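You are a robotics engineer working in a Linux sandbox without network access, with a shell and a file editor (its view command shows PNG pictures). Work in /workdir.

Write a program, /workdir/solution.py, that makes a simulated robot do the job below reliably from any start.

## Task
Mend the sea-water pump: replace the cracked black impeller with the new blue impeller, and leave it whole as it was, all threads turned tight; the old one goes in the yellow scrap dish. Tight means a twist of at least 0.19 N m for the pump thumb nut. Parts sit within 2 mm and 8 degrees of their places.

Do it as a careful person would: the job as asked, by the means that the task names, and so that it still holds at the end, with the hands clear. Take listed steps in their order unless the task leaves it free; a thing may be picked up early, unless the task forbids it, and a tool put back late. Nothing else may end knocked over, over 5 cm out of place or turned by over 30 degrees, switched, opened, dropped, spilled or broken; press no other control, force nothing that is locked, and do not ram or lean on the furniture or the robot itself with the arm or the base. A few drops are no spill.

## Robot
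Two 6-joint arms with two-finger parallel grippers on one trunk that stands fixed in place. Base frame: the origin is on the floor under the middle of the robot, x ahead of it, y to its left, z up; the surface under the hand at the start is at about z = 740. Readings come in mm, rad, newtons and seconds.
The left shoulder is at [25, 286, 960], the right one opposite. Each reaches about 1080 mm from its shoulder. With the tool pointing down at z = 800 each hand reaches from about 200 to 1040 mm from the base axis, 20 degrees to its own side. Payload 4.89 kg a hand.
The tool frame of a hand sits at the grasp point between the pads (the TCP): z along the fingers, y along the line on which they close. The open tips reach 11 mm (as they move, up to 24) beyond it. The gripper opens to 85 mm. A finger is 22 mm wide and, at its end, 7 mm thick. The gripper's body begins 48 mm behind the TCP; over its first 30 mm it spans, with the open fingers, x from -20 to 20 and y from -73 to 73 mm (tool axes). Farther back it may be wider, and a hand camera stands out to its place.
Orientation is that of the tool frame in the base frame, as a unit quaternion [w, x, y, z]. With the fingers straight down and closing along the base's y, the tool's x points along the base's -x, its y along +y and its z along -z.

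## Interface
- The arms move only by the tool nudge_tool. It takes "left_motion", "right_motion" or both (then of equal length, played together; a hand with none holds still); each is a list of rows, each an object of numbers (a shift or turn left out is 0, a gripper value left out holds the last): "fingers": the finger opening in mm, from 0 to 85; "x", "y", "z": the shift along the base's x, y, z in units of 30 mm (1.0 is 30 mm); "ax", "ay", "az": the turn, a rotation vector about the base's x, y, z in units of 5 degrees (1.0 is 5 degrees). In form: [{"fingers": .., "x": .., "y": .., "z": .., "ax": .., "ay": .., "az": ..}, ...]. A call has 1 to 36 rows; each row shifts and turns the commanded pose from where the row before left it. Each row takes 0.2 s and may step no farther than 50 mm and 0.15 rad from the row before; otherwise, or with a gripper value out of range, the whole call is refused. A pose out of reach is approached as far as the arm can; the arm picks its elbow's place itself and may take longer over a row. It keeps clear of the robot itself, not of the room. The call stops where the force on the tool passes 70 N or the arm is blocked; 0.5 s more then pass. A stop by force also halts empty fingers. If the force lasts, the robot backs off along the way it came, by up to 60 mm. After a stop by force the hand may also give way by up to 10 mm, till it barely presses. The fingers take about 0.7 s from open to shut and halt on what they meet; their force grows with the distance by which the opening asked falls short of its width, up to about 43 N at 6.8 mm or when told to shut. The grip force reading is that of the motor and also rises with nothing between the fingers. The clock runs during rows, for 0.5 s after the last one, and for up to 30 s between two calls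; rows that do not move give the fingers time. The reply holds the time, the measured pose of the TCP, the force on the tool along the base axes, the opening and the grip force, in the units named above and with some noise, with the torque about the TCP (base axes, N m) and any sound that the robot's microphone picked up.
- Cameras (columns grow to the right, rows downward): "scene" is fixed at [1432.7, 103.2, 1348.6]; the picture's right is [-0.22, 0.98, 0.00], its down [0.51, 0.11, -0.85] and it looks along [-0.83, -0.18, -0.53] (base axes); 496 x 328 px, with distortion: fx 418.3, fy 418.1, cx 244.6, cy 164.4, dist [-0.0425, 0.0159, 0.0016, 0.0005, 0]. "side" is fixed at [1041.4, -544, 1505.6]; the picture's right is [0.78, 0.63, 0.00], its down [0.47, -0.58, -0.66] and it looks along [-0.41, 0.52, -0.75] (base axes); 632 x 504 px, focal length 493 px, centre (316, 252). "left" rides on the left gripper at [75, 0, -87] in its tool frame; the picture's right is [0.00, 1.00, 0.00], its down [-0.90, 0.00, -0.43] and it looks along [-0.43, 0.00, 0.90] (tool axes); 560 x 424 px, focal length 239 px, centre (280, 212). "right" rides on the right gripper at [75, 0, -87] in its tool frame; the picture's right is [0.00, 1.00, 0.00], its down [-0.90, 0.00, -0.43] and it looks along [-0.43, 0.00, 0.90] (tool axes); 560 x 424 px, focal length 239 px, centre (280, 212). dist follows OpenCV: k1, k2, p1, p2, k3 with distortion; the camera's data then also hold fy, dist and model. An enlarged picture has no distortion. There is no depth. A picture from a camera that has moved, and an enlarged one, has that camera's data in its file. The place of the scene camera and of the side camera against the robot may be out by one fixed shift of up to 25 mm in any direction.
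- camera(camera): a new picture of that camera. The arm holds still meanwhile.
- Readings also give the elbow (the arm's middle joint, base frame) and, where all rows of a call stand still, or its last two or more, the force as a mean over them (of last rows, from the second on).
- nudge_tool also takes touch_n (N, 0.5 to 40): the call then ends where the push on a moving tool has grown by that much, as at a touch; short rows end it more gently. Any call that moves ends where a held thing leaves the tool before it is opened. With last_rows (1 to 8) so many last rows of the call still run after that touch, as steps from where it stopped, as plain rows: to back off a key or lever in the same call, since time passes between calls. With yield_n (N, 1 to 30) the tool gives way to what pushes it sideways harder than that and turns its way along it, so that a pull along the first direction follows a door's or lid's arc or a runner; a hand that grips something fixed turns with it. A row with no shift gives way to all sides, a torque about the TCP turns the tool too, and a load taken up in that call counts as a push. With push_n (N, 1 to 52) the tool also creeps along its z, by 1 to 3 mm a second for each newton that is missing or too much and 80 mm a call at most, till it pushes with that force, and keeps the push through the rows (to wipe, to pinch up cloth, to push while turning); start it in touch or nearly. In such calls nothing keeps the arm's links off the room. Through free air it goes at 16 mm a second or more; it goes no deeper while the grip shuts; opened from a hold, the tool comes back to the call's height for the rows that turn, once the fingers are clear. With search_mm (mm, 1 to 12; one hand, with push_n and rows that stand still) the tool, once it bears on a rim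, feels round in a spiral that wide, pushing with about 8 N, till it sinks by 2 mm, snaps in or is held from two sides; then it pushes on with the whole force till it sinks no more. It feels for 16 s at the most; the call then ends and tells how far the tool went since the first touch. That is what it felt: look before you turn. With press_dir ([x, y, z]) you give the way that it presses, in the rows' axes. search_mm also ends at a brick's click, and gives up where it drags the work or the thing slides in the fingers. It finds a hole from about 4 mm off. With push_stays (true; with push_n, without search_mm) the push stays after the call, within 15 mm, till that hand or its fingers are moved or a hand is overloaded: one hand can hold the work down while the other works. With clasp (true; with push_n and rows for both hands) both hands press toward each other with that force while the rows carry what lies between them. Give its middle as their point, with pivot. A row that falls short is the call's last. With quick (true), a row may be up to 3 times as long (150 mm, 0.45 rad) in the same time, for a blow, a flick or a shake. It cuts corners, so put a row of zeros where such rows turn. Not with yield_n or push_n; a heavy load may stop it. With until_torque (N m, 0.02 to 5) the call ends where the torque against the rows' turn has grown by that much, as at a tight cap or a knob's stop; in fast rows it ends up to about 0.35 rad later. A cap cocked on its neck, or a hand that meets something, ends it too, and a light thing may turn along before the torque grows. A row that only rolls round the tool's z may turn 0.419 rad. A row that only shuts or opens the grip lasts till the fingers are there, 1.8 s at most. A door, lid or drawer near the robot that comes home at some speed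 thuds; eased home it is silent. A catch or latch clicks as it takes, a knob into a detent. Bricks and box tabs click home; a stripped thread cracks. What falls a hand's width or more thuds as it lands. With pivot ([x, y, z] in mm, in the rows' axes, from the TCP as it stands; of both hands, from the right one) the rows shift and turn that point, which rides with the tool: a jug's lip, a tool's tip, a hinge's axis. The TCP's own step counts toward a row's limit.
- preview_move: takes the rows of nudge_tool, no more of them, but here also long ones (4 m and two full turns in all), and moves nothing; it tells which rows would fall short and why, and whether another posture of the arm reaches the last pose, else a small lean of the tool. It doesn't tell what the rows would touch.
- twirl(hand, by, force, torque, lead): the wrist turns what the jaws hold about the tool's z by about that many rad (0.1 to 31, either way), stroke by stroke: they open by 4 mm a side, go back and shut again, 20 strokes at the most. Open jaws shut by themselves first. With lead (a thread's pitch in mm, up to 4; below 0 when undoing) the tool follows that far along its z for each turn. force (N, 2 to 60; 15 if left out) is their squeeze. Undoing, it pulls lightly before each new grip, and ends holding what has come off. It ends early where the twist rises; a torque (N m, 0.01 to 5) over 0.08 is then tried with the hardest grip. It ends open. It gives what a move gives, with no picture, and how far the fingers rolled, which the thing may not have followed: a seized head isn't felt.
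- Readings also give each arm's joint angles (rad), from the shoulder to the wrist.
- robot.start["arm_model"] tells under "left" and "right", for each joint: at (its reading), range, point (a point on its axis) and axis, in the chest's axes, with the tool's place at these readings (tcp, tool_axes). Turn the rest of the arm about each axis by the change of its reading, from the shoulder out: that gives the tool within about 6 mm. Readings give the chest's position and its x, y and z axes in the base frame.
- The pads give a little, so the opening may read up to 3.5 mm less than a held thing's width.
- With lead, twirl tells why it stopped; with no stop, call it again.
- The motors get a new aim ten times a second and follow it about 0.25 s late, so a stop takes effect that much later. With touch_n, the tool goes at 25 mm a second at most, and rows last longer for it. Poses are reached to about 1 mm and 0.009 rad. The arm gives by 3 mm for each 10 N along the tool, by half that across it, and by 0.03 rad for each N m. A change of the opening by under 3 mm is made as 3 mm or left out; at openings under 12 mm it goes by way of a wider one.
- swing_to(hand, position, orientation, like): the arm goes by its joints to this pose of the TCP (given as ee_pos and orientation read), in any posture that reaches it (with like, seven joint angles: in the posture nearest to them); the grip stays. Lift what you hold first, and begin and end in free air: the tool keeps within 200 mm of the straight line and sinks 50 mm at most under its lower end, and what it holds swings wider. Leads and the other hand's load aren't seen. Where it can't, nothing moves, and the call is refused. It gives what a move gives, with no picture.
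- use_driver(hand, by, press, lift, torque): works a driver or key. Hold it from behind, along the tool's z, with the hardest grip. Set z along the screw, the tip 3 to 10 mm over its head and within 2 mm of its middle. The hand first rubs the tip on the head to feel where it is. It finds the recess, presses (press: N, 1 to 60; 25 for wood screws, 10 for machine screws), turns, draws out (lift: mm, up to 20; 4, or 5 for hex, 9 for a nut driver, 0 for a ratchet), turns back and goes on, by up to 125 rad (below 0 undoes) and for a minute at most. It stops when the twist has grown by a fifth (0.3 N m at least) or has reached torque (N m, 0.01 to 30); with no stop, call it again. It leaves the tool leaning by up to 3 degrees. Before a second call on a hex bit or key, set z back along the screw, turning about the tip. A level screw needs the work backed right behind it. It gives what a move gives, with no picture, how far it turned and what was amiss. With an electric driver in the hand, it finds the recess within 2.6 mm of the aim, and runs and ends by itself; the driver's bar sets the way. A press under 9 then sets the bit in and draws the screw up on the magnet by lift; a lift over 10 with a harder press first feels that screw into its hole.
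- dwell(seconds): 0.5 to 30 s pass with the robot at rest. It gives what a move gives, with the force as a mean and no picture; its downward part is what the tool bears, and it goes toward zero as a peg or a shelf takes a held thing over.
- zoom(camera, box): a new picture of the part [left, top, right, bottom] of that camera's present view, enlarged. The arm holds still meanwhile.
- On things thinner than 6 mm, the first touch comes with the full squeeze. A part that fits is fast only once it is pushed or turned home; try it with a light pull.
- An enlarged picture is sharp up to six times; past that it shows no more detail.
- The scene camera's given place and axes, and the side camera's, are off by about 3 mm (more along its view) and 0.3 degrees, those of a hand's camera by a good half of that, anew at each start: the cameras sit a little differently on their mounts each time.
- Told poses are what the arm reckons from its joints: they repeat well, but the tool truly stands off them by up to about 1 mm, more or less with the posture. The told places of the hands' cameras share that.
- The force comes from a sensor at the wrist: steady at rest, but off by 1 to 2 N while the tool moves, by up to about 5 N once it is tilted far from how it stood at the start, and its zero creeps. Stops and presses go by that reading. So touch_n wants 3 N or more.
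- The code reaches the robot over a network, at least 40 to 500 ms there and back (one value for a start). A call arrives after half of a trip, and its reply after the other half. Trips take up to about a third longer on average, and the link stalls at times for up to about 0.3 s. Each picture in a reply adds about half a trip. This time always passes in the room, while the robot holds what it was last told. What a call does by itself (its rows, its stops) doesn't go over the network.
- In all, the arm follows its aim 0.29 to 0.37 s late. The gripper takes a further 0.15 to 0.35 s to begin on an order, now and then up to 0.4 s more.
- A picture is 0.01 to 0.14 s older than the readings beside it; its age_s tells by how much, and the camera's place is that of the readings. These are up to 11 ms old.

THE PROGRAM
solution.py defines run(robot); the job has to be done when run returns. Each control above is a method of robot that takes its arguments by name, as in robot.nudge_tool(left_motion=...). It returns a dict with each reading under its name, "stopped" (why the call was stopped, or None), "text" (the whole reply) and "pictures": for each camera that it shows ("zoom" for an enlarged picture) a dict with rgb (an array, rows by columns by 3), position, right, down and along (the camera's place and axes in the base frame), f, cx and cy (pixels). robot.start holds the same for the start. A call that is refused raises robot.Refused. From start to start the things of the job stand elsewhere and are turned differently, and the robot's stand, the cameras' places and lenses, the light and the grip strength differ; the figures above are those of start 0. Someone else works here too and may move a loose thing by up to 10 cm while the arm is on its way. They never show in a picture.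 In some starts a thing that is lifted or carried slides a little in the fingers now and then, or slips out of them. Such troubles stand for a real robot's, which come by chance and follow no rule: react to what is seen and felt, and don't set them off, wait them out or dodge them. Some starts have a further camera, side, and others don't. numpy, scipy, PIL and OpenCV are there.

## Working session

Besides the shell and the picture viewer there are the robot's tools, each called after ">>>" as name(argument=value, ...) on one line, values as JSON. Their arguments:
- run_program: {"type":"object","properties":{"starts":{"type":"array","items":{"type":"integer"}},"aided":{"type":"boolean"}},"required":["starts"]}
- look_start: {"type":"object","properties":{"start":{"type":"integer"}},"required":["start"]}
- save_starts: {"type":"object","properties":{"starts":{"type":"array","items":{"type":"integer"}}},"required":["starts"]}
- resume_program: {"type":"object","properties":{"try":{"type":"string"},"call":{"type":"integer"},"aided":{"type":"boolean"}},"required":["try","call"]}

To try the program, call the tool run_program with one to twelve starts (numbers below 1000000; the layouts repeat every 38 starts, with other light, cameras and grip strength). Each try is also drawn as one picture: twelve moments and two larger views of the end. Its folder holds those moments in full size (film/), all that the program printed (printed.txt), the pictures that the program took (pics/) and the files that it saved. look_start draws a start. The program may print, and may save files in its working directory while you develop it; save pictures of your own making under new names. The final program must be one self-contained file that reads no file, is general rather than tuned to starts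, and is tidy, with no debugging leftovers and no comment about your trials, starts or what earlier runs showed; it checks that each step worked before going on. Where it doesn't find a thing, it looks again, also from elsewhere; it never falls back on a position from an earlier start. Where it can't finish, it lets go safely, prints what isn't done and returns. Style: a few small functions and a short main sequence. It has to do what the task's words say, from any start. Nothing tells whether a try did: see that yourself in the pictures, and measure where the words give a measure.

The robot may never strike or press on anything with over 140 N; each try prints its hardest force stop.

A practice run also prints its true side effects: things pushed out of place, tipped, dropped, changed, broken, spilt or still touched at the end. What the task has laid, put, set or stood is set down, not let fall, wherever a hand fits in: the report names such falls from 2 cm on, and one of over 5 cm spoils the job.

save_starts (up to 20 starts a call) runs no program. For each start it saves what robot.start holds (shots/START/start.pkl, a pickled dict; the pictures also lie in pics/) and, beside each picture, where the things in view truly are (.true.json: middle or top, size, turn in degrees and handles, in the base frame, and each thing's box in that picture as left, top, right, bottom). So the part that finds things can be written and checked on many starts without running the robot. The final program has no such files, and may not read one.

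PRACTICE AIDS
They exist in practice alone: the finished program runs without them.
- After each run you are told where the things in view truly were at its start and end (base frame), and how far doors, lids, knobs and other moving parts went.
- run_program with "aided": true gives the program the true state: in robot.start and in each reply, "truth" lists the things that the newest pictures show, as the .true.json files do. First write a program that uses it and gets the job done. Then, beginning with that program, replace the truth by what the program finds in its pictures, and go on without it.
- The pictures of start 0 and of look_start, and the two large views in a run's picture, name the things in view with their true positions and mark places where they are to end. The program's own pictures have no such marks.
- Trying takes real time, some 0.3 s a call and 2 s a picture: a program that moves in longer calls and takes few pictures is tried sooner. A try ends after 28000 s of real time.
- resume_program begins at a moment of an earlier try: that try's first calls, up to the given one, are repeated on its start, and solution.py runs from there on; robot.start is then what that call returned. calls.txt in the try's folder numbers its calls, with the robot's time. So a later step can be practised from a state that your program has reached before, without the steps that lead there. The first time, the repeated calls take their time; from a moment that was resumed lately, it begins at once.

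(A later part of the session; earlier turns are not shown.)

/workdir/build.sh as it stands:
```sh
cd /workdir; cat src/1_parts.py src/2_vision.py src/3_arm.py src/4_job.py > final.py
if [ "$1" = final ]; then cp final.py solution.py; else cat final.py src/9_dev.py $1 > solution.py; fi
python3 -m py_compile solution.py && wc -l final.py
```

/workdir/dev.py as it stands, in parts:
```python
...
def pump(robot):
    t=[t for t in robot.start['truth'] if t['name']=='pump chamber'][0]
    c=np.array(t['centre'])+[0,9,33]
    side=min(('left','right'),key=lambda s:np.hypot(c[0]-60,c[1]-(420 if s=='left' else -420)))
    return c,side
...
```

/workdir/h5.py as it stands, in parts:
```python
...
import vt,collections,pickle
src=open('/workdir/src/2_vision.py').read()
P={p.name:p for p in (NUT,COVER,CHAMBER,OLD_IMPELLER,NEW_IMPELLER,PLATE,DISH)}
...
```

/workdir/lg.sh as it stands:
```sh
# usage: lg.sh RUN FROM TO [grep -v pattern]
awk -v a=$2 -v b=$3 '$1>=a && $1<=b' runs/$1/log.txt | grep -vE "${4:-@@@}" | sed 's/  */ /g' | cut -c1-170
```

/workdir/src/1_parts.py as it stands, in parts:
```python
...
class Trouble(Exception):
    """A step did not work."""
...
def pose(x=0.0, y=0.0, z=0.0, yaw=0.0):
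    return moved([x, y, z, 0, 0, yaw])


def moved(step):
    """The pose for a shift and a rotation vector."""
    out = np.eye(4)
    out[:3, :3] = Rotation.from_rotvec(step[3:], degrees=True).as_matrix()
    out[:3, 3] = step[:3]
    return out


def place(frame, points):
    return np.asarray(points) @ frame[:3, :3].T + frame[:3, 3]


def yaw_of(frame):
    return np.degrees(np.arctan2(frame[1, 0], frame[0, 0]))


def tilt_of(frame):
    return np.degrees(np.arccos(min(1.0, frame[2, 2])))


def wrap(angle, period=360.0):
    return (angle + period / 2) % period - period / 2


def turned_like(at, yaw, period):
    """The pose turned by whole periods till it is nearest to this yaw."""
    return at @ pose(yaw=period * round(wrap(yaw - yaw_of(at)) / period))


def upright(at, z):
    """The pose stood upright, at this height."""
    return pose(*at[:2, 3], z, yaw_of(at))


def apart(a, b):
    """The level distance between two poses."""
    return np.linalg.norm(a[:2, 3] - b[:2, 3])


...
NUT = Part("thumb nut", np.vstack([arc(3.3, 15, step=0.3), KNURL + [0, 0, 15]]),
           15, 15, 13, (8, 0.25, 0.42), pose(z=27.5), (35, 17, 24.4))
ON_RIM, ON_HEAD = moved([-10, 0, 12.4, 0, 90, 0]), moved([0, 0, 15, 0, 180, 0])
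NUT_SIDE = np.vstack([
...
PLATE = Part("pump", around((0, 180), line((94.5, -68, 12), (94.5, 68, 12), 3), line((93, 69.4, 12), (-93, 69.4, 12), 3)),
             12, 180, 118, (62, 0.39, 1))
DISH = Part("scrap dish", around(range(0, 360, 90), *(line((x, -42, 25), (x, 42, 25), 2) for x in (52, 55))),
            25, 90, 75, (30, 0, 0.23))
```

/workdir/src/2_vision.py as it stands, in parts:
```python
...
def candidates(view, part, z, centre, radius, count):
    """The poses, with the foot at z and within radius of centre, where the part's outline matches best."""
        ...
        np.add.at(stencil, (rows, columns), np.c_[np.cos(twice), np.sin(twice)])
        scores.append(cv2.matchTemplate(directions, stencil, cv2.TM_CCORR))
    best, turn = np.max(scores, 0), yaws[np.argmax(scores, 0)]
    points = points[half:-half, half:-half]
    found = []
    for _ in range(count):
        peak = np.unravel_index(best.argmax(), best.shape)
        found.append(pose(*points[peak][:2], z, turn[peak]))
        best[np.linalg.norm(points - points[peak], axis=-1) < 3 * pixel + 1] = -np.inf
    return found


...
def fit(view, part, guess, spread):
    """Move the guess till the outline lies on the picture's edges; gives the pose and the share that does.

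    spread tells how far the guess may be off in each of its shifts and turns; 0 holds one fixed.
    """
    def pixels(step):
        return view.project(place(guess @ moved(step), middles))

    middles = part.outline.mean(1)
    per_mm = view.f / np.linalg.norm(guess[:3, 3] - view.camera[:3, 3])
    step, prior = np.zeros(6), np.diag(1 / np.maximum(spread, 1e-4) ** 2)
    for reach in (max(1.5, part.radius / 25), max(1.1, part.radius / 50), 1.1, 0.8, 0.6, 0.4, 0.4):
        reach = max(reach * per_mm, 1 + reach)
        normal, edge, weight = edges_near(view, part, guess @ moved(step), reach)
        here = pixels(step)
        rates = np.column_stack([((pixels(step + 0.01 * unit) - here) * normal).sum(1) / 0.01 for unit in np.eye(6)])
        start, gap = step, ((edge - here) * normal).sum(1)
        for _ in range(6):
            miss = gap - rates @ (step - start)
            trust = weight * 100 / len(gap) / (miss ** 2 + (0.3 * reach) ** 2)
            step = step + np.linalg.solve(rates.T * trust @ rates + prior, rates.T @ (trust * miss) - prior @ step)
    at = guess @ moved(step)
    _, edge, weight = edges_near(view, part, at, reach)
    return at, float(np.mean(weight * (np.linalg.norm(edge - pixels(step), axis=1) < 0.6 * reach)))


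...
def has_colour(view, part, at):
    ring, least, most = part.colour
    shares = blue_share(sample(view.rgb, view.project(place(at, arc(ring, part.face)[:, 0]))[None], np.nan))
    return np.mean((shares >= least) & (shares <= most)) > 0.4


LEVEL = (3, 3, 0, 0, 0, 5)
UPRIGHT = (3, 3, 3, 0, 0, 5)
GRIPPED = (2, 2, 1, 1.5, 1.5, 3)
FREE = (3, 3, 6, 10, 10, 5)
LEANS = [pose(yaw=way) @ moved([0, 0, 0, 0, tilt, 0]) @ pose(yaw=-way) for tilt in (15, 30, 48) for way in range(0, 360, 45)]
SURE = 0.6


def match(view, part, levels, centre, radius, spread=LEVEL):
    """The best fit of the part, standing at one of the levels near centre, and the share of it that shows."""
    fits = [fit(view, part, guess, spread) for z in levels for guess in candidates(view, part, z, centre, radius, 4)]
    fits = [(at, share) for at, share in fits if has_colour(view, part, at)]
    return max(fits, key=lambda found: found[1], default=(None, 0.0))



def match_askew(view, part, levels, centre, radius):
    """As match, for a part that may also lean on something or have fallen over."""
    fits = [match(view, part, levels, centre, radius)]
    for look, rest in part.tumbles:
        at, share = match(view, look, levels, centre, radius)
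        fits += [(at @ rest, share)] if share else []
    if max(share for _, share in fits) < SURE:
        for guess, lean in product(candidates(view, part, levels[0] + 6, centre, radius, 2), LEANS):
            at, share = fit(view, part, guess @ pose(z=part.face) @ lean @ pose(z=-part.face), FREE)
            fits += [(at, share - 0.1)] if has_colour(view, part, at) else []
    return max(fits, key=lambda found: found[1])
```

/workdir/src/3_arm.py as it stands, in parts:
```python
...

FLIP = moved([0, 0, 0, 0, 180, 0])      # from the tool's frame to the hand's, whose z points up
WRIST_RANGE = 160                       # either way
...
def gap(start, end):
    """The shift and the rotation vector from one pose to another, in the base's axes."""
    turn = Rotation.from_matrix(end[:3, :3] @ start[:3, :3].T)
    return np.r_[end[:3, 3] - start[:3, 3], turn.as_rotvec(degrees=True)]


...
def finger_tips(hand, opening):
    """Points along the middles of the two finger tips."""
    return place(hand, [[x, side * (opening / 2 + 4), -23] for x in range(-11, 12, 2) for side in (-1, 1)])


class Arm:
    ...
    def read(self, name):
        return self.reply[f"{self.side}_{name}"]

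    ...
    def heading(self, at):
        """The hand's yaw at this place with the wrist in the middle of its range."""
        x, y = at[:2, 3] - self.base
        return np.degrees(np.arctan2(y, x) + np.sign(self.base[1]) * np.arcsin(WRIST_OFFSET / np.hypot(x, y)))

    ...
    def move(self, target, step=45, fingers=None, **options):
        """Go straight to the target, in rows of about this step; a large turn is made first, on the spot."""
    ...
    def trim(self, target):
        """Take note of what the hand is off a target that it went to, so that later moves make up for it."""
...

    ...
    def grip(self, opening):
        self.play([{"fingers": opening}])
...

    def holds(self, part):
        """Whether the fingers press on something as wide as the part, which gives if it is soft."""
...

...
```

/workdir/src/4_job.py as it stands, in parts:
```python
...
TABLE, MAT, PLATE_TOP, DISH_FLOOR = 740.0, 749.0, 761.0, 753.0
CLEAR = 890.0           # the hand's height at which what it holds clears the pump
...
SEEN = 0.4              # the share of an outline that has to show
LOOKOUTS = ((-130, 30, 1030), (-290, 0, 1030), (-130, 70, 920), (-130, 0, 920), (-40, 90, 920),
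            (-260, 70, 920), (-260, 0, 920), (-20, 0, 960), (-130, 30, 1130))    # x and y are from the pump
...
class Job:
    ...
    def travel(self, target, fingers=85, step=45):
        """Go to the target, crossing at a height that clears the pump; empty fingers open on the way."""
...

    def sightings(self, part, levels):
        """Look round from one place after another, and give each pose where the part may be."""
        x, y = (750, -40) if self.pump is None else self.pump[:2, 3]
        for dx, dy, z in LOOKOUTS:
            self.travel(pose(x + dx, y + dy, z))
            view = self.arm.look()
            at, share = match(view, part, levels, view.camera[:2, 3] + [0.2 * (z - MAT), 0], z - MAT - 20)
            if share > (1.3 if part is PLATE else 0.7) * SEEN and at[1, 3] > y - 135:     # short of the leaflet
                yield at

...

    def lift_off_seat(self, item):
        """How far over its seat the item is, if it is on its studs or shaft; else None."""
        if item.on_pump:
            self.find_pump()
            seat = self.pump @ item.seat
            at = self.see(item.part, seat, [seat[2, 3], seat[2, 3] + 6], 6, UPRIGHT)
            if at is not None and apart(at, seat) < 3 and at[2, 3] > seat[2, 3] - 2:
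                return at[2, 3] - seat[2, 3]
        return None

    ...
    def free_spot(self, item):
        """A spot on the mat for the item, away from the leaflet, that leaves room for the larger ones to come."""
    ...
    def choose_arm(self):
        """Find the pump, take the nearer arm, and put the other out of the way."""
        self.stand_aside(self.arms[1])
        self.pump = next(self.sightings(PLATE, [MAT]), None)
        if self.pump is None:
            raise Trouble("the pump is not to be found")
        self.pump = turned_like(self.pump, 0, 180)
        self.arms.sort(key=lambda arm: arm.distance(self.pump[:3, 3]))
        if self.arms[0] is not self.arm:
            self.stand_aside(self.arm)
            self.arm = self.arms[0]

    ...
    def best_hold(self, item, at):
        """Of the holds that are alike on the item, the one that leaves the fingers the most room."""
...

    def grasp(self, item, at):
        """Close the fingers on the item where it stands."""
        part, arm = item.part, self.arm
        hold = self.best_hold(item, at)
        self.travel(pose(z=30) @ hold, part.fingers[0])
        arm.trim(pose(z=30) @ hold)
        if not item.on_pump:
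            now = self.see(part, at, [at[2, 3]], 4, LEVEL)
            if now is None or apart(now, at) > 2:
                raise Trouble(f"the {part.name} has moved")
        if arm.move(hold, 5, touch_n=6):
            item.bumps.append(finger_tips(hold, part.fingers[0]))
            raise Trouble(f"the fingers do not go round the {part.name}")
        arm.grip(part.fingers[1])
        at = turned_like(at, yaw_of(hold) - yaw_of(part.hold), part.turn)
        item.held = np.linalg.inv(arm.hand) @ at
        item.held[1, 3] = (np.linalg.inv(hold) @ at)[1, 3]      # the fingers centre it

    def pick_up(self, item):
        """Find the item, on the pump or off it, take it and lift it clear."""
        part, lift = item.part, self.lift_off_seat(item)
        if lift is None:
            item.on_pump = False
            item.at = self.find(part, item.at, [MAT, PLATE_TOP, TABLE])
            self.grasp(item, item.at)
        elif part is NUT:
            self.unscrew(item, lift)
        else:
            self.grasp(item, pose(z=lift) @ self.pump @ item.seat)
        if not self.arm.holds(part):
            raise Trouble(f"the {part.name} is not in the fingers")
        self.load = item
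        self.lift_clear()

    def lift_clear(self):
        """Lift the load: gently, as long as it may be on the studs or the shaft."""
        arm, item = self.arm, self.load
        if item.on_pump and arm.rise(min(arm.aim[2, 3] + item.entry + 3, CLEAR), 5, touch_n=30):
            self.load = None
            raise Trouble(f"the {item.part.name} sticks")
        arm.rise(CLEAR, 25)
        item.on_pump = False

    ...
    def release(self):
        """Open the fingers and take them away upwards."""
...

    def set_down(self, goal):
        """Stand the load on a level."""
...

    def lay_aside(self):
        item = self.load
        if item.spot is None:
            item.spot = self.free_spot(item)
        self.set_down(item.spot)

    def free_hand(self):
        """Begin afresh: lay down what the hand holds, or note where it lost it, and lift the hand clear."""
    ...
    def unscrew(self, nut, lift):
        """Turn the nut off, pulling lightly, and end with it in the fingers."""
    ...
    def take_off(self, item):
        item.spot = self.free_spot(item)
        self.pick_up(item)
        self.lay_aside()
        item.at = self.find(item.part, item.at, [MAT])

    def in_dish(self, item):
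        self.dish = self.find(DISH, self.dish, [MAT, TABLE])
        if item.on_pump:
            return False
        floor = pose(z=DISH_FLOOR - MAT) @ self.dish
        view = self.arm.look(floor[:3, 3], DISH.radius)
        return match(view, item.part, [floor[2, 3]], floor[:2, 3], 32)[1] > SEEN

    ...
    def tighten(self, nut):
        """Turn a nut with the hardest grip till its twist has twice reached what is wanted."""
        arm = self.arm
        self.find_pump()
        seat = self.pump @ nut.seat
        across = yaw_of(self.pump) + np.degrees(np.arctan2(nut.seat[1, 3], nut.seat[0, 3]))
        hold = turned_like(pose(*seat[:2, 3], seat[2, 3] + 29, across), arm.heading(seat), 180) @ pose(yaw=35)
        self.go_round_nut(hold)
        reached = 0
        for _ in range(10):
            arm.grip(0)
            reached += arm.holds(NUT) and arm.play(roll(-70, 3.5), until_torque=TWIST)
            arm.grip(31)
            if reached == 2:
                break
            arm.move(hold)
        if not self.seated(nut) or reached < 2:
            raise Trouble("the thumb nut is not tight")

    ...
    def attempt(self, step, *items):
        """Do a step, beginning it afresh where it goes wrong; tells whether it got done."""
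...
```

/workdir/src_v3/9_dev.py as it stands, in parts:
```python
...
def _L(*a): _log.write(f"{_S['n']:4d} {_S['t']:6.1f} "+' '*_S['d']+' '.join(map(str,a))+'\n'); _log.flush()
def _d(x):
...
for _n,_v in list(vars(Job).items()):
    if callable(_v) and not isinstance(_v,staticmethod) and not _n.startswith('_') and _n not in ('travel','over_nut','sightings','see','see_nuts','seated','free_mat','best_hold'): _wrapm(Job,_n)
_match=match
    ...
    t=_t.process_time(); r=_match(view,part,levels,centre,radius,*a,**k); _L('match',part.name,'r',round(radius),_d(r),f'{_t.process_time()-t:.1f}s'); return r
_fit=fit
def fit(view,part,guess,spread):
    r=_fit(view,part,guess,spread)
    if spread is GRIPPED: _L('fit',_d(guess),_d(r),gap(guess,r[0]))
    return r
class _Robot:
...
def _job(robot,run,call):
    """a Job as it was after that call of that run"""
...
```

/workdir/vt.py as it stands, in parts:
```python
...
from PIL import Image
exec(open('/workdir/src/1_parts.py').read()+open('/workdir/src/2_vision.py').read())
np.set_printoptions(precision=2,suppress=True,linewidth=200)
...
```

View /workdir/v/a.png

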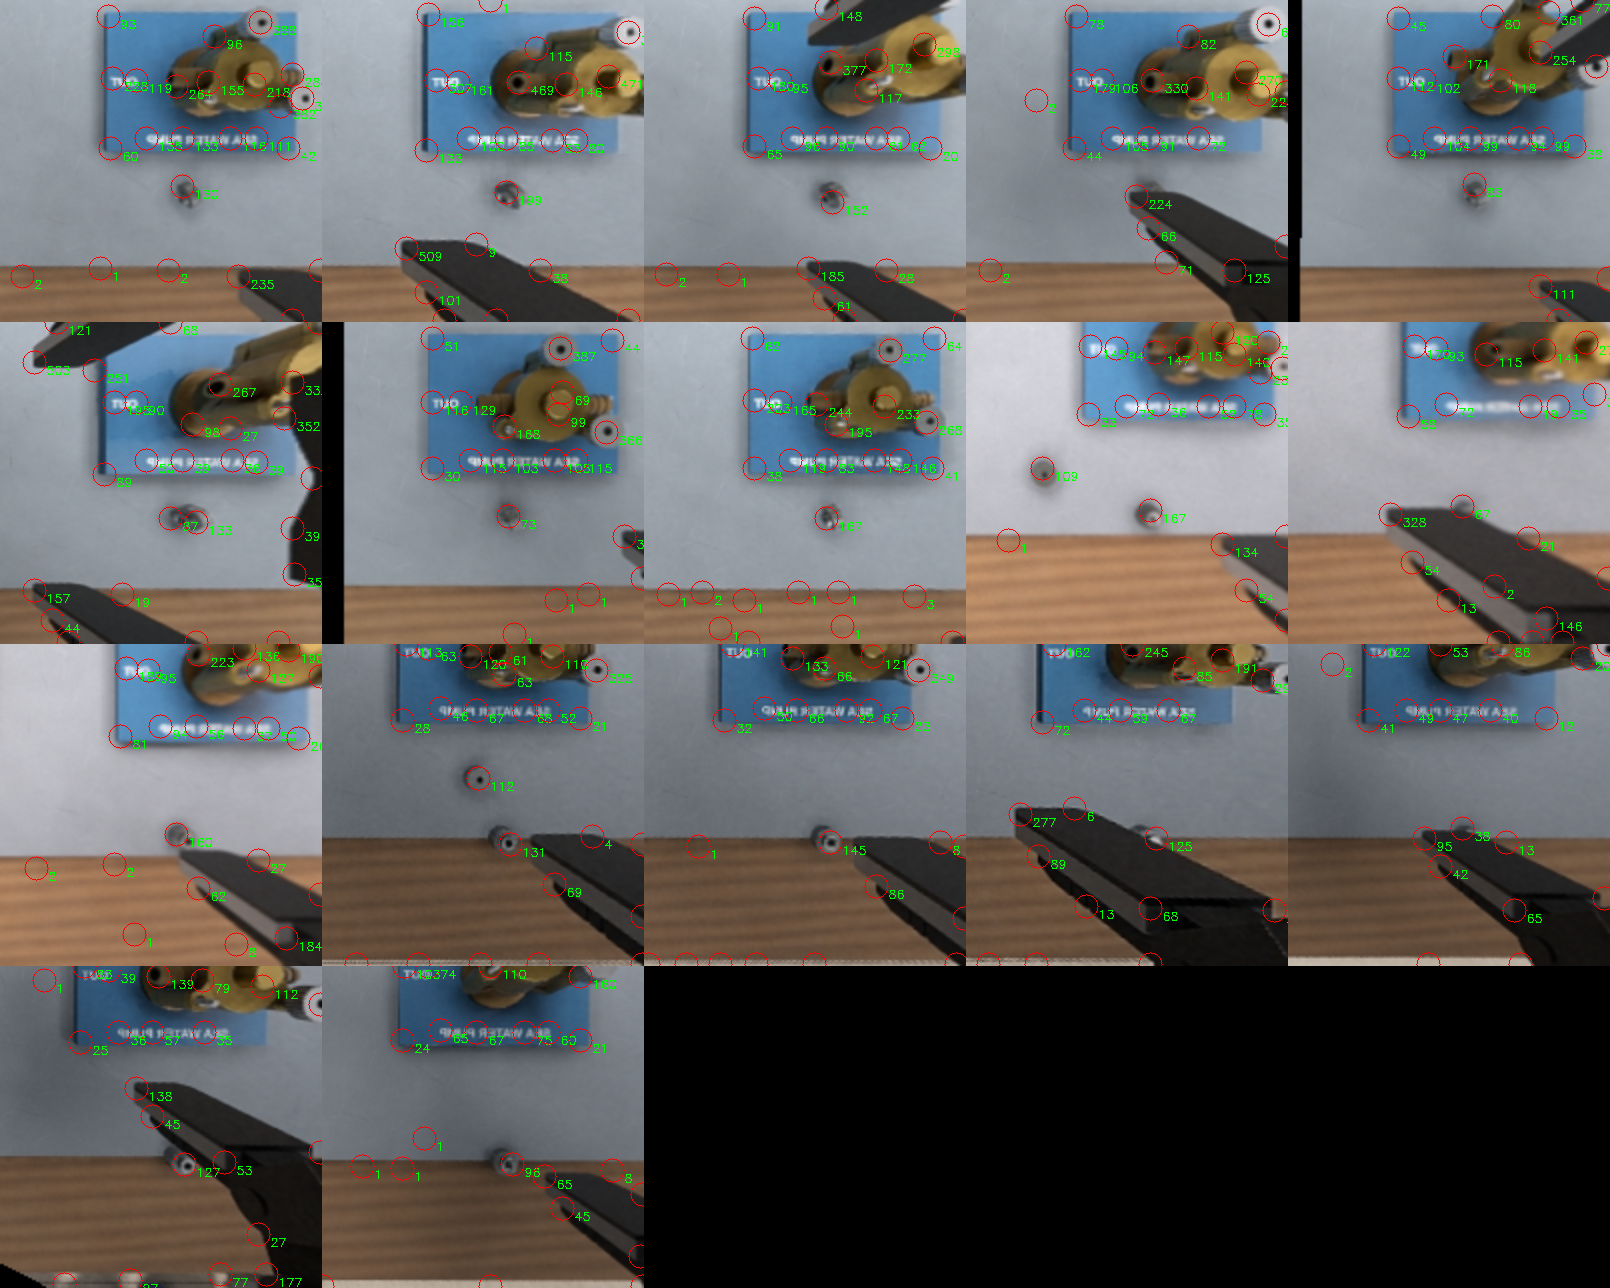

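```bash
cd /workdir && python3 - <<'E'
p='src/1_parts.py'; s=open(p).read()
s=s.replace("np.arccos(min(1.0, frame[2, 2]))","np.arccos(np.clip(frame[2, 2], -1, 1))")
s=s.replace('''def place(frame, points):''','''def pitched(angle):
    return moved([0, 0, 0, 0, angle, 0])


def place(frame, points):''')
s=s.replace("ON_RIM, ON_HEAD = moved([-10, 0, 12.4, 0, 90, 0]), moved([0, 0, 15, 0, 180, 0])","NUT_HEAD = (0, 0, 10)           # its middle\nON_RIM, ON_HEAD = pose(-10, 0, 12.4) @ pitched(90), pose(z=15) @ pitched(180)")
open(p,'w').write(s)

p='src/2_vision.py'; s=open(p).read()
s=s.replace("axis=-1) < 3 * pixel + 1] = -np.inf","axis=-1) < max(3 * pixel + 1, radius / 10)] = -np.inf")
a=s.index('LEVEL = (3')
s=s[:a]+'''LEVEL = (3, 3, 0, 0, 0, 5)
UPRIGHT = (3, 3, 3, 0, 0, 5)
GRIPPED = (2, 2, 1, 1.5, 1.5, 3)
ASKEW = (3, 3, 6, 10, 10, 5)
LEANS = [pose(yaw=way) @ pitched(tilt) @ pose(yaw=-way) for tilt in (15, 30, 48) for way in range(0, 360, 45)]


def ranked(view, part, guesses, spread):
    """The fits from these guesses that have the part's colour, the best first."""
    fits = [fit(view, part, guess, spread) for guess in guesses]
    return sorted((found for found in fits if has_colour(view, part, found[0])), key=lambda found: -found[1])


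def match(view, part, levels, centre, radius, spread=LEVEL):
    """The best fit of the part, standing at one of the levels near centre, and the share of it that shows."""
    guesses = [guess for z in levels for guess in candidates(view, part, z, centre, radius, 4)]
    return (ranked(view, part, guesses, spread) + [(None, 0.0)])[0]


def match_loose(view, part, levels, centre, radius):
    """As match, for a part that may also have fallen over or lean on something."""
    looks = [(part, np.eye(4)), *part.tumbles]
    fits = [(*match(view, look, levels, centre, radius), rest) for look, rest in looks]
    for look, rest in looks if max(found[1] for found in fits) < 0.6 else []:
        guesses = [guess @ pose(z=look.face) @ lean @ pose(z=-look.face)
                   for guess in candidates(view, look, levels[0] + 6, centre, radius, 2) for lean in LEANS]
        fits += [(at, share - 0.1, rest) for at, share in ranked(view, look, guesses, ASKEW)]
    at, share, rest = max(fits, key=lambda found: found[1])
    return at if at is None else at @ rest, share
'''
open(p,'w').write(s)

p='src/3_arm.py'; s=open(p).read()
s=s.replace("FLIP = moved([0, 0, 0, 0, 180, 0])      #","FLIP = pitched(180)                     #")
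open(p,'w').write(s)

p='src/4_job.py'; s=open(p).read()
a=s.index('    def sightings('); b=s.index('    def lift_off_seat(')
s=s[:a]+'''    def levels(self, part, near):
        """The heights at which the part may stand near this pose."""
        if part is PLATE:
            return [MAT]
        x, y, _ = place(np.linalg.inv(self.pump), near[:3, 3])
        off_plate, off_mat = max(abs(x) - 95, abs(y) - 70), max(abs(x) - 420, abs(y - 25) - 165)
        return [z for z, off in ((MAT, max(off_mat, -off_plate)), (PLATE_TOP, off_plate), (TABLE, -off_mat)) if off < 10]

    def sightings(self, part, last):
        """Look round from one place after another, and give each pose where the part may be, once."""
        x, y = (750, -40) if self.pump is None else self.pump[:2, 3]
        known = [item.at for item in self.items if item.part is part and not item.on_pump and item.at is not None]
        for dx, dy, z in LOOKOUTS:
            self.travel(pose(x + dx, y + dy, z))
            view = self.arm.look()
            regions = [] if last is None else [(last[:2, 3], 110)]
            for centre, radius in regions + [(view.camera[:2, 3] + [0.2 * (z - MAT), 0], z - MAT - 20)]:
                for at, share in ranked(view, part, candidates(view, part, MAT, centre, radius, 8), LEVEL):
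                    fresh = at[1, 3] > y - 135 and all(apart(at, other) > 12 for other in known)    # short of the leaflet
                    if fresh and share > (0.52 if part is PLATE else 0.22):
                        known.append(at)
                        yield at

    def see(self, part, near, levels, radius, spread):
        """The part's pose in an enlarged picture from where the hand is, or None."""
        view = self.arm.look(place(near, [0, 0, part.face]), part.radius + min(radius, 10))
        if spread is ASKEW:
            at, share = match_loose(view, part, levels, near[:2, 3], radius)
        else:
            at, share = match(view, part, levels, near[:2, 3], radius, spread)
        return at if share > SEEN else None

    def find(self, part, last):
        """The pose of a part that is not on the pump: where it last was, or wherever it is now."""
        for guess in chain([] if last is None else [last], self.sightings(part, last)):
            for _ in range(3):
                self.travel(pose(*guess[:2, 3] + [20, 0], CLEAR), step=30 if self.load else 45)
                at = self.see(part, guess, self.levels(part, guess), 20, LEVEL if part.hold is None else ASKEW)
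                if at is None:
                    break
                if apart(at, guess) < 4:
                    return turned_like(at, 0 if last is None else yaw_of(last), part.period)
                guess = at
        raise Trouble(f"the {part.name} is not to be found")

    def find_pump(self):
        self.pump = self.find(PLATE, self.pump)

'''+s[b:]
s=s.replace("next(self.sightings(PLATE, [MAT]), None)","next(self.sightings(PLATE, None), None)")
s=s.replace("self.find(part, item.at, [MAT, PLATE_TOP, TABLE])","self.find(part, item.at)").replace("self.find(item.part, item.at, [MAT])","self.find(item.part, item.at)").replace("self.find(DISH, self.dish, [MAT, TABLE])","self.find(DISH, self.dish)")
a=s.index('    def grasp('); b=s.index('    def lift_clear(')
s=s[:a]+'''    def fallen_hold(self, at):
        """The hold on a nut that has fallen over from which leaning the hand turns its top upwards."""
        head = pose(*place(at, NUT_HEAD), self.arm.heading(at))
        if tilt_of(at) > 165:
            return head @ pitched(-18) @ pose(3, 0, 21.5)
        wrist = wrap(np.degrees(np.arctan2(-at[1, 2], -at[0, 2])) - yaw_of(head))
        return head @ pose(z=19, yaw=np.clip(wrist, -168, 168))

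    def grasp(self, item, at):
        """Close the fingers on the item where it lies."""
        part, arm = item.part, self.arm
        hold = self.fallen_hold(at) if part is NUT and tilt_of(at) > 25 else self.best_hold(item, at)
        self.travel(hold @ pose(z=30), part.fingers[0])
        arm.trim(hold @ pose(z=30))
        if not item.on_pump and tilt_of(at) < 0.1:
            now = self.see(part, at, [at[2, 3]], 4, LEVEL)
            if now is None or apart(now, at) > 2:
                raise Trouble(f"the {part.name} has moved")
        if arm.move(hold, 5, touch_n=6):
            item.bumps.append(finger_tips(hold, part.fingers[0]))
            raise Trouble(f"the fingers do not go round the {part.name}")
        arm.grip(part.fingers[1])
        at = turned_like(at, yaw_of(hold) - yaw_of(part.hold), part.turn)
        item.held = np.linalg.inv(arm.hand) @ at
        item.held[1, 3] = (np.linalg.inv(hold) @ at)[1, 3]      # the fingers centre it

    def pick_up(self, item):
        """Find the item, on the pump or off it, take it and lift it clear."""
        part, lift = item.part, self.lift_off_seat(item)
        if lift is None:
            item.on_pump = False
            item.at = self.find(part, item.at)
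            self.grasp(item, item.at)
        elif part is NUT:
            self.unscrew(item, lift)
        else:
            self.grasp(item, pose(z=lift) @ self.pump @ item.seat)
        if not self.arm.holds(part):
            raise Trouble(f"the {part.name} is not in the fingers")
        self.load = item
        self.lift_clear()
        if tilt_of(item.held) > 20:
            raise Trouble(f"the {part.name} has fallen over")

'''+s[b:]
s=s.replace('''    def lay_aside(self):
        item = self.load
        if item.spot is None:
            item.spot = self.free_spot(item)
        self.set_down(item.spot)
''','''    def stand_up(self):
        """Put a fallen nut on a corner of the plate with the hand leaning: from its head on its rim, or else upright."""
        arm, item = self.arm, self.load
        item.at = self.pump @ pose(-70, 42, PLATE_TOP - MAT)
        hand = pose(*item.at[:3, 3], arm.heading(item.at) + 130) @ pitched(min(tilt_of(item.held), 65))
        hand = hand @ pose(*-place(item.held, NUT_HEAD))
        self.travel(pose(z=35) @ hand, step=30)
        arm.move(pose(z=5) @ hand, 2, touch_n=4)
        self.release()

    def lay_aside(self):
        item = self.load
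        if tilt_of(item.held) > 20:
            return self.stand_up()
        if item.spot is None:
            item.spot = self.free_spot(item)
        return self.set_down(item.spot)
''')
s=s.replace("        for _ in range(6):\n            try:\n                self.free_hand()","        for _ in range(10):\n            try:\n                self.free_hand()")
open(p,'w').write(s)

p='src/9_dev.py'; s=open(p).read()
s=s.replace("'free_mat','best_hold')","'free_mat','best_hold','levels')")
s=s.replace("_fit=fit\n","""_ml=match_loose
def match_loose(view,part,*a):
    global match
    t=_t.process_time(); m,match=match,_match
    try: r=_ml(view,part,*a)
    finally: match=m
    _L('loose',part.name,_d(a[0]),a[1],_d(r),f'{_t.process_time()-t:.1f}s'); return r
_fit=fit
""").replace("    if spread is GRIPPED: _L('fit',_d(guess),_d(r),gap(guess,r[0]))\n","")
open(p,'w').write(s)
E
cat > x.py <<'E'
def _run(robot):
    j=_job(robot,'024_start24',STATE); nut=j.nuts[0]
    j.arm.dropped=False; j.load=None
    for n in j.nuts[1:]: n.on_pump=True
    nut.at=pose(764,130,749); nut.on_pump=False
    j.attempt(j.put_on,nut)
E
ls runs/024_start24 | grep state | tr '\n' ' '; sh lg.sh 024_start24 356 358
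```

```text
state_106.pkl state_114.pkl state_125.pkl state_133.pkl state_144.pkl state_152.pkl state_16.pkl state_165.pkl state_176.pkl state_18.pkl state_186.pkl state_200.pkl state_208.pkl state_221.pkl state_229.pkl state_242.pkl state_261.pkl state_295.pkl state_322.pkl state_356.pkl state_408.pkl state_411.pkl state_42.pkl state_50.pkl state_6.pkl state_74.pkl state_82.pkl  356 706.3 match thumb nut r 6 (<793.7 -34.6 825.7 y13.4> 0.96) 0.2s
 356 706.3 < lift_off_seat -0.25 
 356 706.3 < put_on None 
 356 706.3 > attempt put_on thumb nut0
 356 706.3 > put_on thumb nut0
 356 706.3 > lift_off_seat thumb nut0
 356 706.3 < lift_off_seat None 
 356 706.3 > pick_up thumb nut0
 356 706.3 > lift_off_seat thumb nut0
 356 706.3 < lift_off_seat None 
 356 706.3 > find thumb nut <764.0 130.2 749.0 y-16.5> (749.00 761.00 740.00)
 357 709.4 . l 3 [85] [784.9, 129.1, 889.9] y0.3 F[0.2, -0.2, 0.4] T0.0 w85.3 g0.1 e[0.9,-1.1,-0.1] s43 
 358 709.4 match thumb nut r 20 (<743.5 112.2 749.0 y0.0> 0.09) 0.2s
```

```bash
cd /workdir && cat > x.py <<'E'
def _run(robot):
    j=_job(robot,'024_start24',356)
    j.attempt(j.put_on,j.nuts[0])
E
sh build.sh x.py
```

```text
971 final.py
```

>>> resume_program(try="024_start24", call=356, aided=true)

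```text
start 24: the program ran to its end; ended at 894 s after 89 calls; force stops 0; side effects: none; picture: runs/025_start24/film.png
truly, at the start (base frame, mm): new blue impeller middle [604.0, 71.0, 760.0], turned 127.0 degrees; pump chamber middle [795.0, -4.0, 808.0], turned 180.0 degrees; pump cover middle [795.0, -4.0, 830.0], turned 180.0 degrees; pump thumb nut middle [795.0, -34.0, 833.0], turned 180.0 degrees; pump thumb nut middle [829.0, 24.0, 833.0], turned 180.0 degrees; pump thumb nut middle [761.0, 24.0, 833.0], turned 180.0 degrees; yellow scrap dish inside top [495.0, 10.0, 753.0], turned 180.0 degrees; pump leaflet middle [741.0, -266.0, 873.0], turned 176.0 degrees; yellow scrap dish middle [495.0, 10.0, 761.0], turned 180.0 degrees; pump pedestal middle [795.0, 5.0, 793.0], turned 180.0 degrees
truly, at the end (base frame, mm): new blue impeller middle [794.0, 5.0, 806.0], turned 120.0 degrees; pump chamber middle [794.0, -5.0, 808.0], turned -180.0 degrees; pump cover middle [793.0, -4.0, 830.0], turned 180.0 degrees; pump thumb nut middle [828.0, 24.0, 833.0], turned 64.0 degrees; pump thumb nut middle [794.0, -34.0, 834.0], turned 121.0 degrees; pump thumb nut middle [760.0, 24.0, 833.0], turned -112.0 degrees; cracked black impeller middle [494.0, 9.0, 764.0], turned 180.0 degrees; yellow scrap dish inside top [494.0, 10.0, 753.0], turned 180.0 degrees; pump pedestal middle [794.0, 5.0, 793.0], turned 180.0 degrees; pump kit board middle [794.0, 30.0, 744.0], turned 180.0 degrees; pump leaflet middle [741.0, -266.0, 873.0], turned 176.0 degrees; yellow scrap dish middle [494.0, 10.0, 761.0], turned 180.0 degrees
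Trouble: a part slipped out of the fingers.
Trouble: the thumb nut has fallen over.
Trouble: the thumb nut has fallen over.
```

```bash
cd /workdir && sh lg.sh 025_start24 356 420 'lift_off|> pick|> put_on' | cut -c1-150
```

```text
 356 0.0 > attempt put_on thumb nut0
 356 0.0 > find thumb nut <764.0 130.2 749.0 y-16.5>
 357 709.3 . l 3 [85] [783.8, 129.8, 890.5] y0.3 F[0.3, 0.1, 0.1] T0.0 w85.3 g0.2 e[-0.2,-0.4,0.5] s43 
 358 709.3 loose thumb nut (749.00) [764.03 130.17] (<754.4 160.6 761.4 y56.5 t90.0> 0.10) 3.2s
 359 715.3 . l 5 [85] [664.4, 35.8, 1030.6] y0.3 F[-0.2, 0.2, -0.1] T-0.01 w85.3 g0.1 e[1.1,1.0,0.6] s42 
 360 715.3 TRUE cracked black impeller (495, 9, 764, 180, 0)
 361 718.4 . l 6 [85] [781.7, 169.7, 890.9] y0.3 F[0.2, 0.3, -0.2] T0.01 w85.3 g0.0 e[0.2,-0.6,0.9] s38 
 362 718.4 loose thumb nut (749.00) [761.49 170.34] (<765.3 173.2 764.0 y177.3 t180.0> 0.92) 0.6s
 363 720.1 . l 1 [85] [785.3, 173.2, 890.9] y0.3 F[-0.2, 0.4, 0.4] T0.0 w85.3 g0.1 e[-0.0,-0.0,0.9] s5 
 364 720.1 loose thumb nut (749.00) [765.31 173.24] (<765.6 173.2 764.0 y177.1 t180.0> 0.94) 0.6s
 364 720.1 < find <765.6 173.2 764.0 y12.1 t180.0> 
 364 720.1 > grasp thumb nut0 <765.6 173.2 764.0 y12.1 t180.0>
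 364 720.1 > fallen_hold <765.6 173.2 764.0 y12.1 t180.0>
 364 720.1 < fallen_hold <761.9 173.8 775.4 y-9.0 t18.0> 
 365 722.7 . l 2 [35] [752.7, 174.6, 891.1] y-8.5 F[0.4, -0.1, -0.3] T-0.01 w34.8 g0.1 e[-0.0,-0.6,1.1] s16 
 366 724.2 . l 3 [35] [752.7, 175.1, 805.0] y-8.5 F[0.5, -0.1, 0.3] T0.0 w34.8 g0.0 e[-0.0,-0.1,1.1] s29 
 367 726.5 . l 7 {'touch_n': 6} [761.6, 173.7, 774.8] y-9.0 F[0.2, 0.0, 0.7] T-0.01 w34.8 g0.1 e[-0.3,-0.1,-0.6] s4 
 368 728.6 . l 1 [17] [761.5, 173.6, 775.0] y-9.1 F[0.2, 0.4, 0.5] T-0.03 w24.4 g40.6 e[-0.4,-0.2,-0.4] s0 
 368 728.6 < grasp None 
 369 730.2 . l 5 [761.9, 174.1, 867.4] y-9.0 F[-0.1, -0.1, -0.2] T0.0 w15.6 g0.1 STOP the held thing left the tool; the comman 
 369 730.2 TRUE pump thumb nut (760, 173, 756, -111, 180)
 369 730.2 Trouble: a part slipped out of the fingers.
 370 731.3 . l 1 [35] [762.0, 174.1, 867.5] y-9.0 F[-0.3, 0.1, -0.3] T-0.01 w35.6 g0.1 e[0.1,0.0,0.1] s0 
 371 732.5 . l 2 [761.6, 174.2, 890.0] y-9.1 F[-0.8, 0.3, -0.6] T-0.01 w35.6 g0.0 e[-0.3,0.1,0.0] s11 
 371 732.5 > find thumb nut <763.2 173.9 749.0 y28.0>
 372 734.2 . l 2 [85] [783.6, 173.9, 889.8] y-0.2 F[-0.1, 0.1, 0.3] T0.01 w85.3 g0.0 e[0.4,0.0,-0.2] s11 
 373 734.2 loose thumb nut (749.00) [763.24 173.88] (<760.0 172.7 764.0 y176.2 t180.0> 0.94) 0.6s
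 373 734.2 < find <760.0 172.7 764.0 y-33.8 t180.0> 
 373 734.2 > grasp thumb nut0 <760.0 172.7 764.0 y-33.8 t180.0>
 373 734.2 > fallen_hold <760.0 172.7 764.0 y-33.8 t180.0>
 373 734.2 < fallen_hold <756.3 173.3 775.4 y-9.1 t18.0> 
 374 736.8 . l 2 [35] [746.9, 174.3, 889.8] y-9.1 F[0.1, 0.6, 0.0] T0.01 w34.8 g0.1 e[-0.2,-0.5,-0.2] s18 
 375 738.2 . l 3 [35] [747.5, 174.7, 803.8] y-9.1 F[0.2, 0.4, -0.4] T-0.03 w34.8 g0.1 e[0.4,-0.1,-0.1] s29 
 376 740.4 . l 7 {'touch_n': 6} [756.0, 173.2, 775.4] y-9.1 F[0.3, 0.4, 0.2] T-0.03 w34.8 g0.0 e[-0.3,-0.1,0.0] s4 
 377 742.5 . l 1 [17] [755.9, 173.1, 775.5] y-9.2 F[0.0, 0.0, 0.0] T0.0 w24.4 g40.7 e[-0.4,-0.2,0.1] s0 
 377 742.5 < grasp None 
 378 745.1 . l 5 [756.3, 173.2, 889.4] y-9.1 F[0.0, 0.6, -1.2] T0.0 w24.4 g40.9 e[0.0,-0.1,-0.6] s23 
 378 745.1 TRUE pump thumb nut (755, 173, 870, -111, 162)
 378 745.1 Trouble: the thumb nut has fallen over.
 378 745.1 > lay_aside
 378 745.1 > stand_up
 379 747.8 . l 10 [716.2, 66.8, 888.7] y110.3 F[-0.2, 0.3, -0.4] T0.01 w24.4 g40.5 e[0.2,0.5,-1.3] s29 
 379 747.8 TRUE pump thumb nut (716, 65, 869, 9, 162)
 380 750.5 . l 9 [716.0, 67.2, 802.2] y110.4 F[1.5, 0.4, -2.1] T-0.25 w24.4 g40.7 e[0.0,0.9,-0.6] s10 
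 380 750.5 TRUE pump thumb nut (722, 50, 795, 19, 97)
 381 753.8 . l 16 {'touch_n': 4} [715.9, 67.1, 781.0] y110.5 F[1.2, -0.3, -1.3] T-0.18 w24.4 g40.7 STOP the force on the tool changed by as much 
 381 753.8 TRUE pump thumb nut (828, 24, 833, 64, 0)
 381 753.8 TRUE pump thumb nut (794, -34, 834, 121, 0)
 381 753.8 TRUE pump thumb nut (722, 50, 774, 19, 97)
 382 755.0 . l 1 [35] [715.8, 67.1, 781.0] y110.5 F[1.1, -0.4, -1.8] T-0.18 w35.1 g0.1 e[-0.1,0.0,0.0] s0 
 382 755.0 TRUE pump thumb nut (718, 50, 774, 21, 90)
 383 757.5 . l 9 [716.0, 67.2, 889.5] y110.6 F[0.4, -0.1, -0.1] T-0.02 w35.1 g0.2 e[0.1,0.1,-0.5] s12 
 383 757.5 TRUE pump thumb nut (749, 62, 774, -159, 90)
 383 757.5 < stand_up None 
 383 757.5 > find thumb nut <723.4 46.8 761.0 y-0.1>
 384 759.5 . l 6 [85] [743.3, 47.1, 889.7] y0.0 F[0.2, 0.4, -0.2] T-0.01 w85.3 g0.1 e[-0.1,0.3,-0.3] s34 
 385 759.5 loose thumb nut (761.00) [723.36 46.85] (<731.1 58.2 773.2 y-4.5 t49.8> 0.21) 3.6s
 386 765.0 . l 4 [85] [663.2, 35.0, 1029.5] y0.0 F[-0.2, 0.3, -0.1] T0.01 w85.3 g0.1 e[-0.1,0.2,-0.5] s40 
 388 767.1 . l 5 [85] [790.5, 63.2, 890.1] y0.0 F[-0.1, 0.5, 0.2] T0.01 w85.3 g0.1 e[0.2,0.1,0.1] s38 
 389 767.1 loose thumb nut (761.00) [770.27 63.1 ] (<744.5 69.6 783.8 y-166.7 t91.4> 0.63) 2.8s
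 390 771.1 . l 1 [85] [764.9, 69.8, 889.6] y0.0 F[0.4, 0.0, -0.3] T0.01 w85.3 g0.2 e[0.4,0.2,-0.4] s27 
 391 771.1 loose thumb nut (749.00 761.00) [744.54 69.64] (<746.3 68.8 773.7 y19.2 t89.7> 0.46) 3.4s
 391 771.1 < find <746.3 68.8 773.7 y19.1 t89.7> 
 391 771.1 > grasp thumb nut0 <746.3 68.8 773.7 y19.1 t89.7>
 391 771.1 > fallen_hold <746.3 68.8 773.7 y19.1 t89.7>
 391 771.1 < fallen_hold <749.6 59.4 792.8 y109.5> 
 392 776.7 . l 6 [35] [750.4, 60.0, 890.0] y109.6 F[0.2, 1.0, -0.3] T-0.01 w35.1 g0.0 e[0.8,0.6,0.0] s18 
 393 777.8 . l 2 [35] [749.4, 59.4, 822.9] y109.4 F[0.4, -0.4, 0.5] T0.0 w35.1 g0.0 e[-0.2,0.0,0.1] s34 
 394 780.0 . l 7 {'touch_n': 6} [749.7, 59.7, 792.3] y109.4 F[0.5, 0.9, 0.0] T0.0 w35.1 g0.1 e[0.1,0.3,-0.5] s4 
 395 782.1 . l 1 [17] [749.7, 59.7, 792.5] y109.4 F[0.3, 0.7, 0.2] T0.01 w24.7 g41.2 e[0.1,0.3,-0.3] s0 
 395 782.1 < grasp None 
 396 783.7 . l 4 [749.8, 59.8, 889.5] y109.4 F[-0.1, 0.4, -0.7] T0.01 w24.7 g41.1 e[0.2,0.4,-0.5] s24 
 396 783.7 TRUE pump thumb nut (749, 62, 871, -161, 90)
 396 783.7 Trouble: the thumb nut has fallen over.
 396 783.7 > lay_aside
 396 783.7 > stand_up
 397 784.8 . l 2 [717.4, 62.6, 890.0] y110.6 F[0.4, 0.3, -0.5] T0.01 w24.7 g41.0 e[0.1,-0.2,0.0] s16 
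 397 784.8 TRUE pump thumb nut (717, 65, 871, -160, 90)
 398 787.4 . l 9 [717.7, 62.9, 803.8] y110.7 F[1.6, -0.2, -2.1] T-0.25 w24.7 g41.0 e[0.4,0.1,0.2] s10 
 398 787.4 TRUE pump thumb nut (828, 24, 833, 64, 0)
 398 787.4 TRUE pump thumb nut (794, -34, 834, 121, 0)
 398 787.4 TRUE pump thumb nut (723, 48, 793, -104, 25)
 399 790.8 . l 15 {'touch_n': 4} [718.1, 62.9, 781.1] y110.8 F[0.8, 0.0, -0.2] T-0.11 w24.7 g40.3 STOP the force on the tool changed by as much 
 399 790.8 TRUE pump thumb nut (724, 48, 771, -104, 25)
 400 792.1 . l 1 [35] [718.0, 62.8, 781.1] y110.8 F[0.5, -0.2, -1.3] T-0.11 w35.6 g0.0 e[-0.1,-0.1,0.0] s0 
 400 792.1 TRUE pump thumb nut (721, 51, 768, -101, 0)
 401 794.6 . l 9 [717.7, 63.3, 890.9] y110.6 F[-0.1, 0.5, -0.4] T-0.02 w35.6 g0.0 e[-0.4,0.4,0.9] s12 
 401 794.6 < stand_up None 
 401 794.6 > find thumb nut <723.4 46.8 761.0 y-0.1>
 402 796.5 . l 6 [85] [742.7, 47.1, 890.6] y-0.3 F[-0.5, 0.1, -0.2] T-0.02 w84.8 g0.1 e[-0.7,0.3,0.6] s30 
 403 796.5 loose thumb nut (761.00) [723.36 46.85] (<720.5 50.8 761.0 y2.1> 0.97) 0.5s
 404 798.2 . l 1 [85] [740.9, 50.8, 889.8] y-0.2 F[-0.3, 0.1, -0.3] T0.0 w84.8 g0.1 e[0.4,-0.0,-0.2] s5 
 405 798.2 loose thumb nut (761.00) [720.53 50.82] (<720.6 50.7 761.0 y2.1> 0.96) 0.5s
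 405 798.2 < find <720.6 50.7 761.0 y2.1> 
 405 798.2 > grasp thumb nut0 <720.6 50.7 761.0 y2.1>
 406 800.6 . l 1 [35] [720.3, 51.1, 890.5] y1.9 F[0.1, 0.4, -0.4] T0.0 w35.1 g0.0 e[-0.3,0.4,0.5] s20 
 407 801.8 . l 2 [35] [720.4, 50.8, 819.1] y2.1 F[0.3, 0.4, 0.1] T-0.02 w35.1 g0.0 e[-0.2,0.1,0.6] s36 
 408 801.8 match thumb nut r 4 (<720.5 50.6 761.0 y17.0> 0.95) 0.1s
 409 804.2 . l 7 {'touch_n': 6} [719.9, 50.7, 788.6] y2.1 F[0.4, 0.3, 0.2] T0.01 w35.1 g0.1 e[-0.7,0.0,0.1] s4 
 410 806.3 . l 1 [17] [719.9, 50.7, 788.6] y2.1 F[-0.3, 0.2, 0.3] T0.01 w24.4 g40.3 e[-0.7,0.0,0.1] s0 
 410 806.3 < grasp None 
 411 808.0 . l 5 [720.3, 51.0, 890.2] y2.1 F[-0.2, -0.1, -0.7] T-0.02 w24.4 g40.7 e[-0.3,0.3,0.2] s20 
 411 808.0 TRUE pump thumb nut (721, 51, 870, -101, 0)
 411 808.0 < pick_up None held <0.6 0.0 -27.6 y0.1 t0.3>
 411 808.0 > install
 411 808.0 > find pump <793.3 4.8 749.0 y-0.1>
 412 809.5 . l 4 [812.4, 4.6, 889.7] y0.2 F[-0.2, 0.4, -0.6] T0.0 w24.4 g40.5 e[-0.9,-0.2,-0.3] s26 
 412 809.5 TRUE pump thumb nut (813, 4, 870, -103, 0)
 413 809.5 TRUE pump thumb nut (828, 24, 833, 64, 0)
 413 809.5 TRUE pump thumb nut (794, -34, 834, 121, 0)
 413 809.5 match pump r 20 (<793.6 5.0 749.0 y179.9> 0.75) 0.3s
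 413 809.5 < find <793.6 5.0 749.0 y-0.1> 
 413 809.5 < find_pump None pump <793.6 5.0 749.0 y-0.1>
 414 811.3 . l 3 [758.7, 24.4, 889.1] y-15.1 F[0.0, 0.3, -1.2] T0.0 w24.4 g41.0 e[-0.5,-0.3,-0.9] s19 
 414 811.3 TRUE pump thumb nut (760, 24, 869, -118, 0)
 415 812.4 . l 1 [758.8, 24.8, 876.3] y-14.9 F[0.0, 0.1, 0.2] T0.02 w24.4 g40.5 e[-0.4,0.1,-0.3] s13 
 415 812.4 TRUE pump thumb nut (760, 24, 856, -118, 0)
 415 812.4 > check_hold
 416 812.4 match thumb nut r 4 (<759.7 24.2 848.9 y0.1 t0.2> 0.85) 0.1s
 416 812.4 < check_hold None held <0.9 -0.5 -27.4 y0.0 t0.2>
 417 813.6 . l 1 [759.0, 24.6, 871.4] y-14.9 F[0.2, -0.1, -0.1] T0.02 w24.4 g41.2 e[-0.1,-0.6,-0.0] s5 
 417 813.6 TRUE pump thumb nut (760, 24, 851, -118, 0)
 418 814.6 . l 1 [759.1, 24.9, 866.8] y-14.9 F[0.0, 0.1, 0.0] T0.02 w24.4 g41.1 e[0.0,-0.3,-0.6] s4 
 418 814.6 TRUE pump thumb nut (760, 24, 847, -118, 0)
 418 814.6 > lower <759.8 24.5 831.2 y-15.1> 3 4
 419 816.3 . l 6 {'touch_n': 4} [759.3, 24.7, 859.4] y-14.9 F[0.4, 0.2, 0.6] T-0.01 w24.4 g41.1 STOP the force on the tool changed by as much 
 419 816.3 TRUE pump thumb nut (760, 24, 839, -118, 0)
 419 816.3 < lower 0.80 
 419 816.3 > screw_on <759.8 24.5 826.0 y-15.1>
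 420 819.4 . l 10 [31] [759.4, 25.2, 859.0] y179.9 F[0.2, 0.1, -0.2] T0.01 w31.2 g0.0 e[0.1,0.5,0.5] s1 
 420 819.4 TRUE pump thumb nut (828, 24, 833, 64, 0)
 420 819.4 TRUE pump thumb nut (794, -34, 834, 121, 0)
 420 819.4 TRUE pump thumb nut (760, 24, 839, 77, 0)
```

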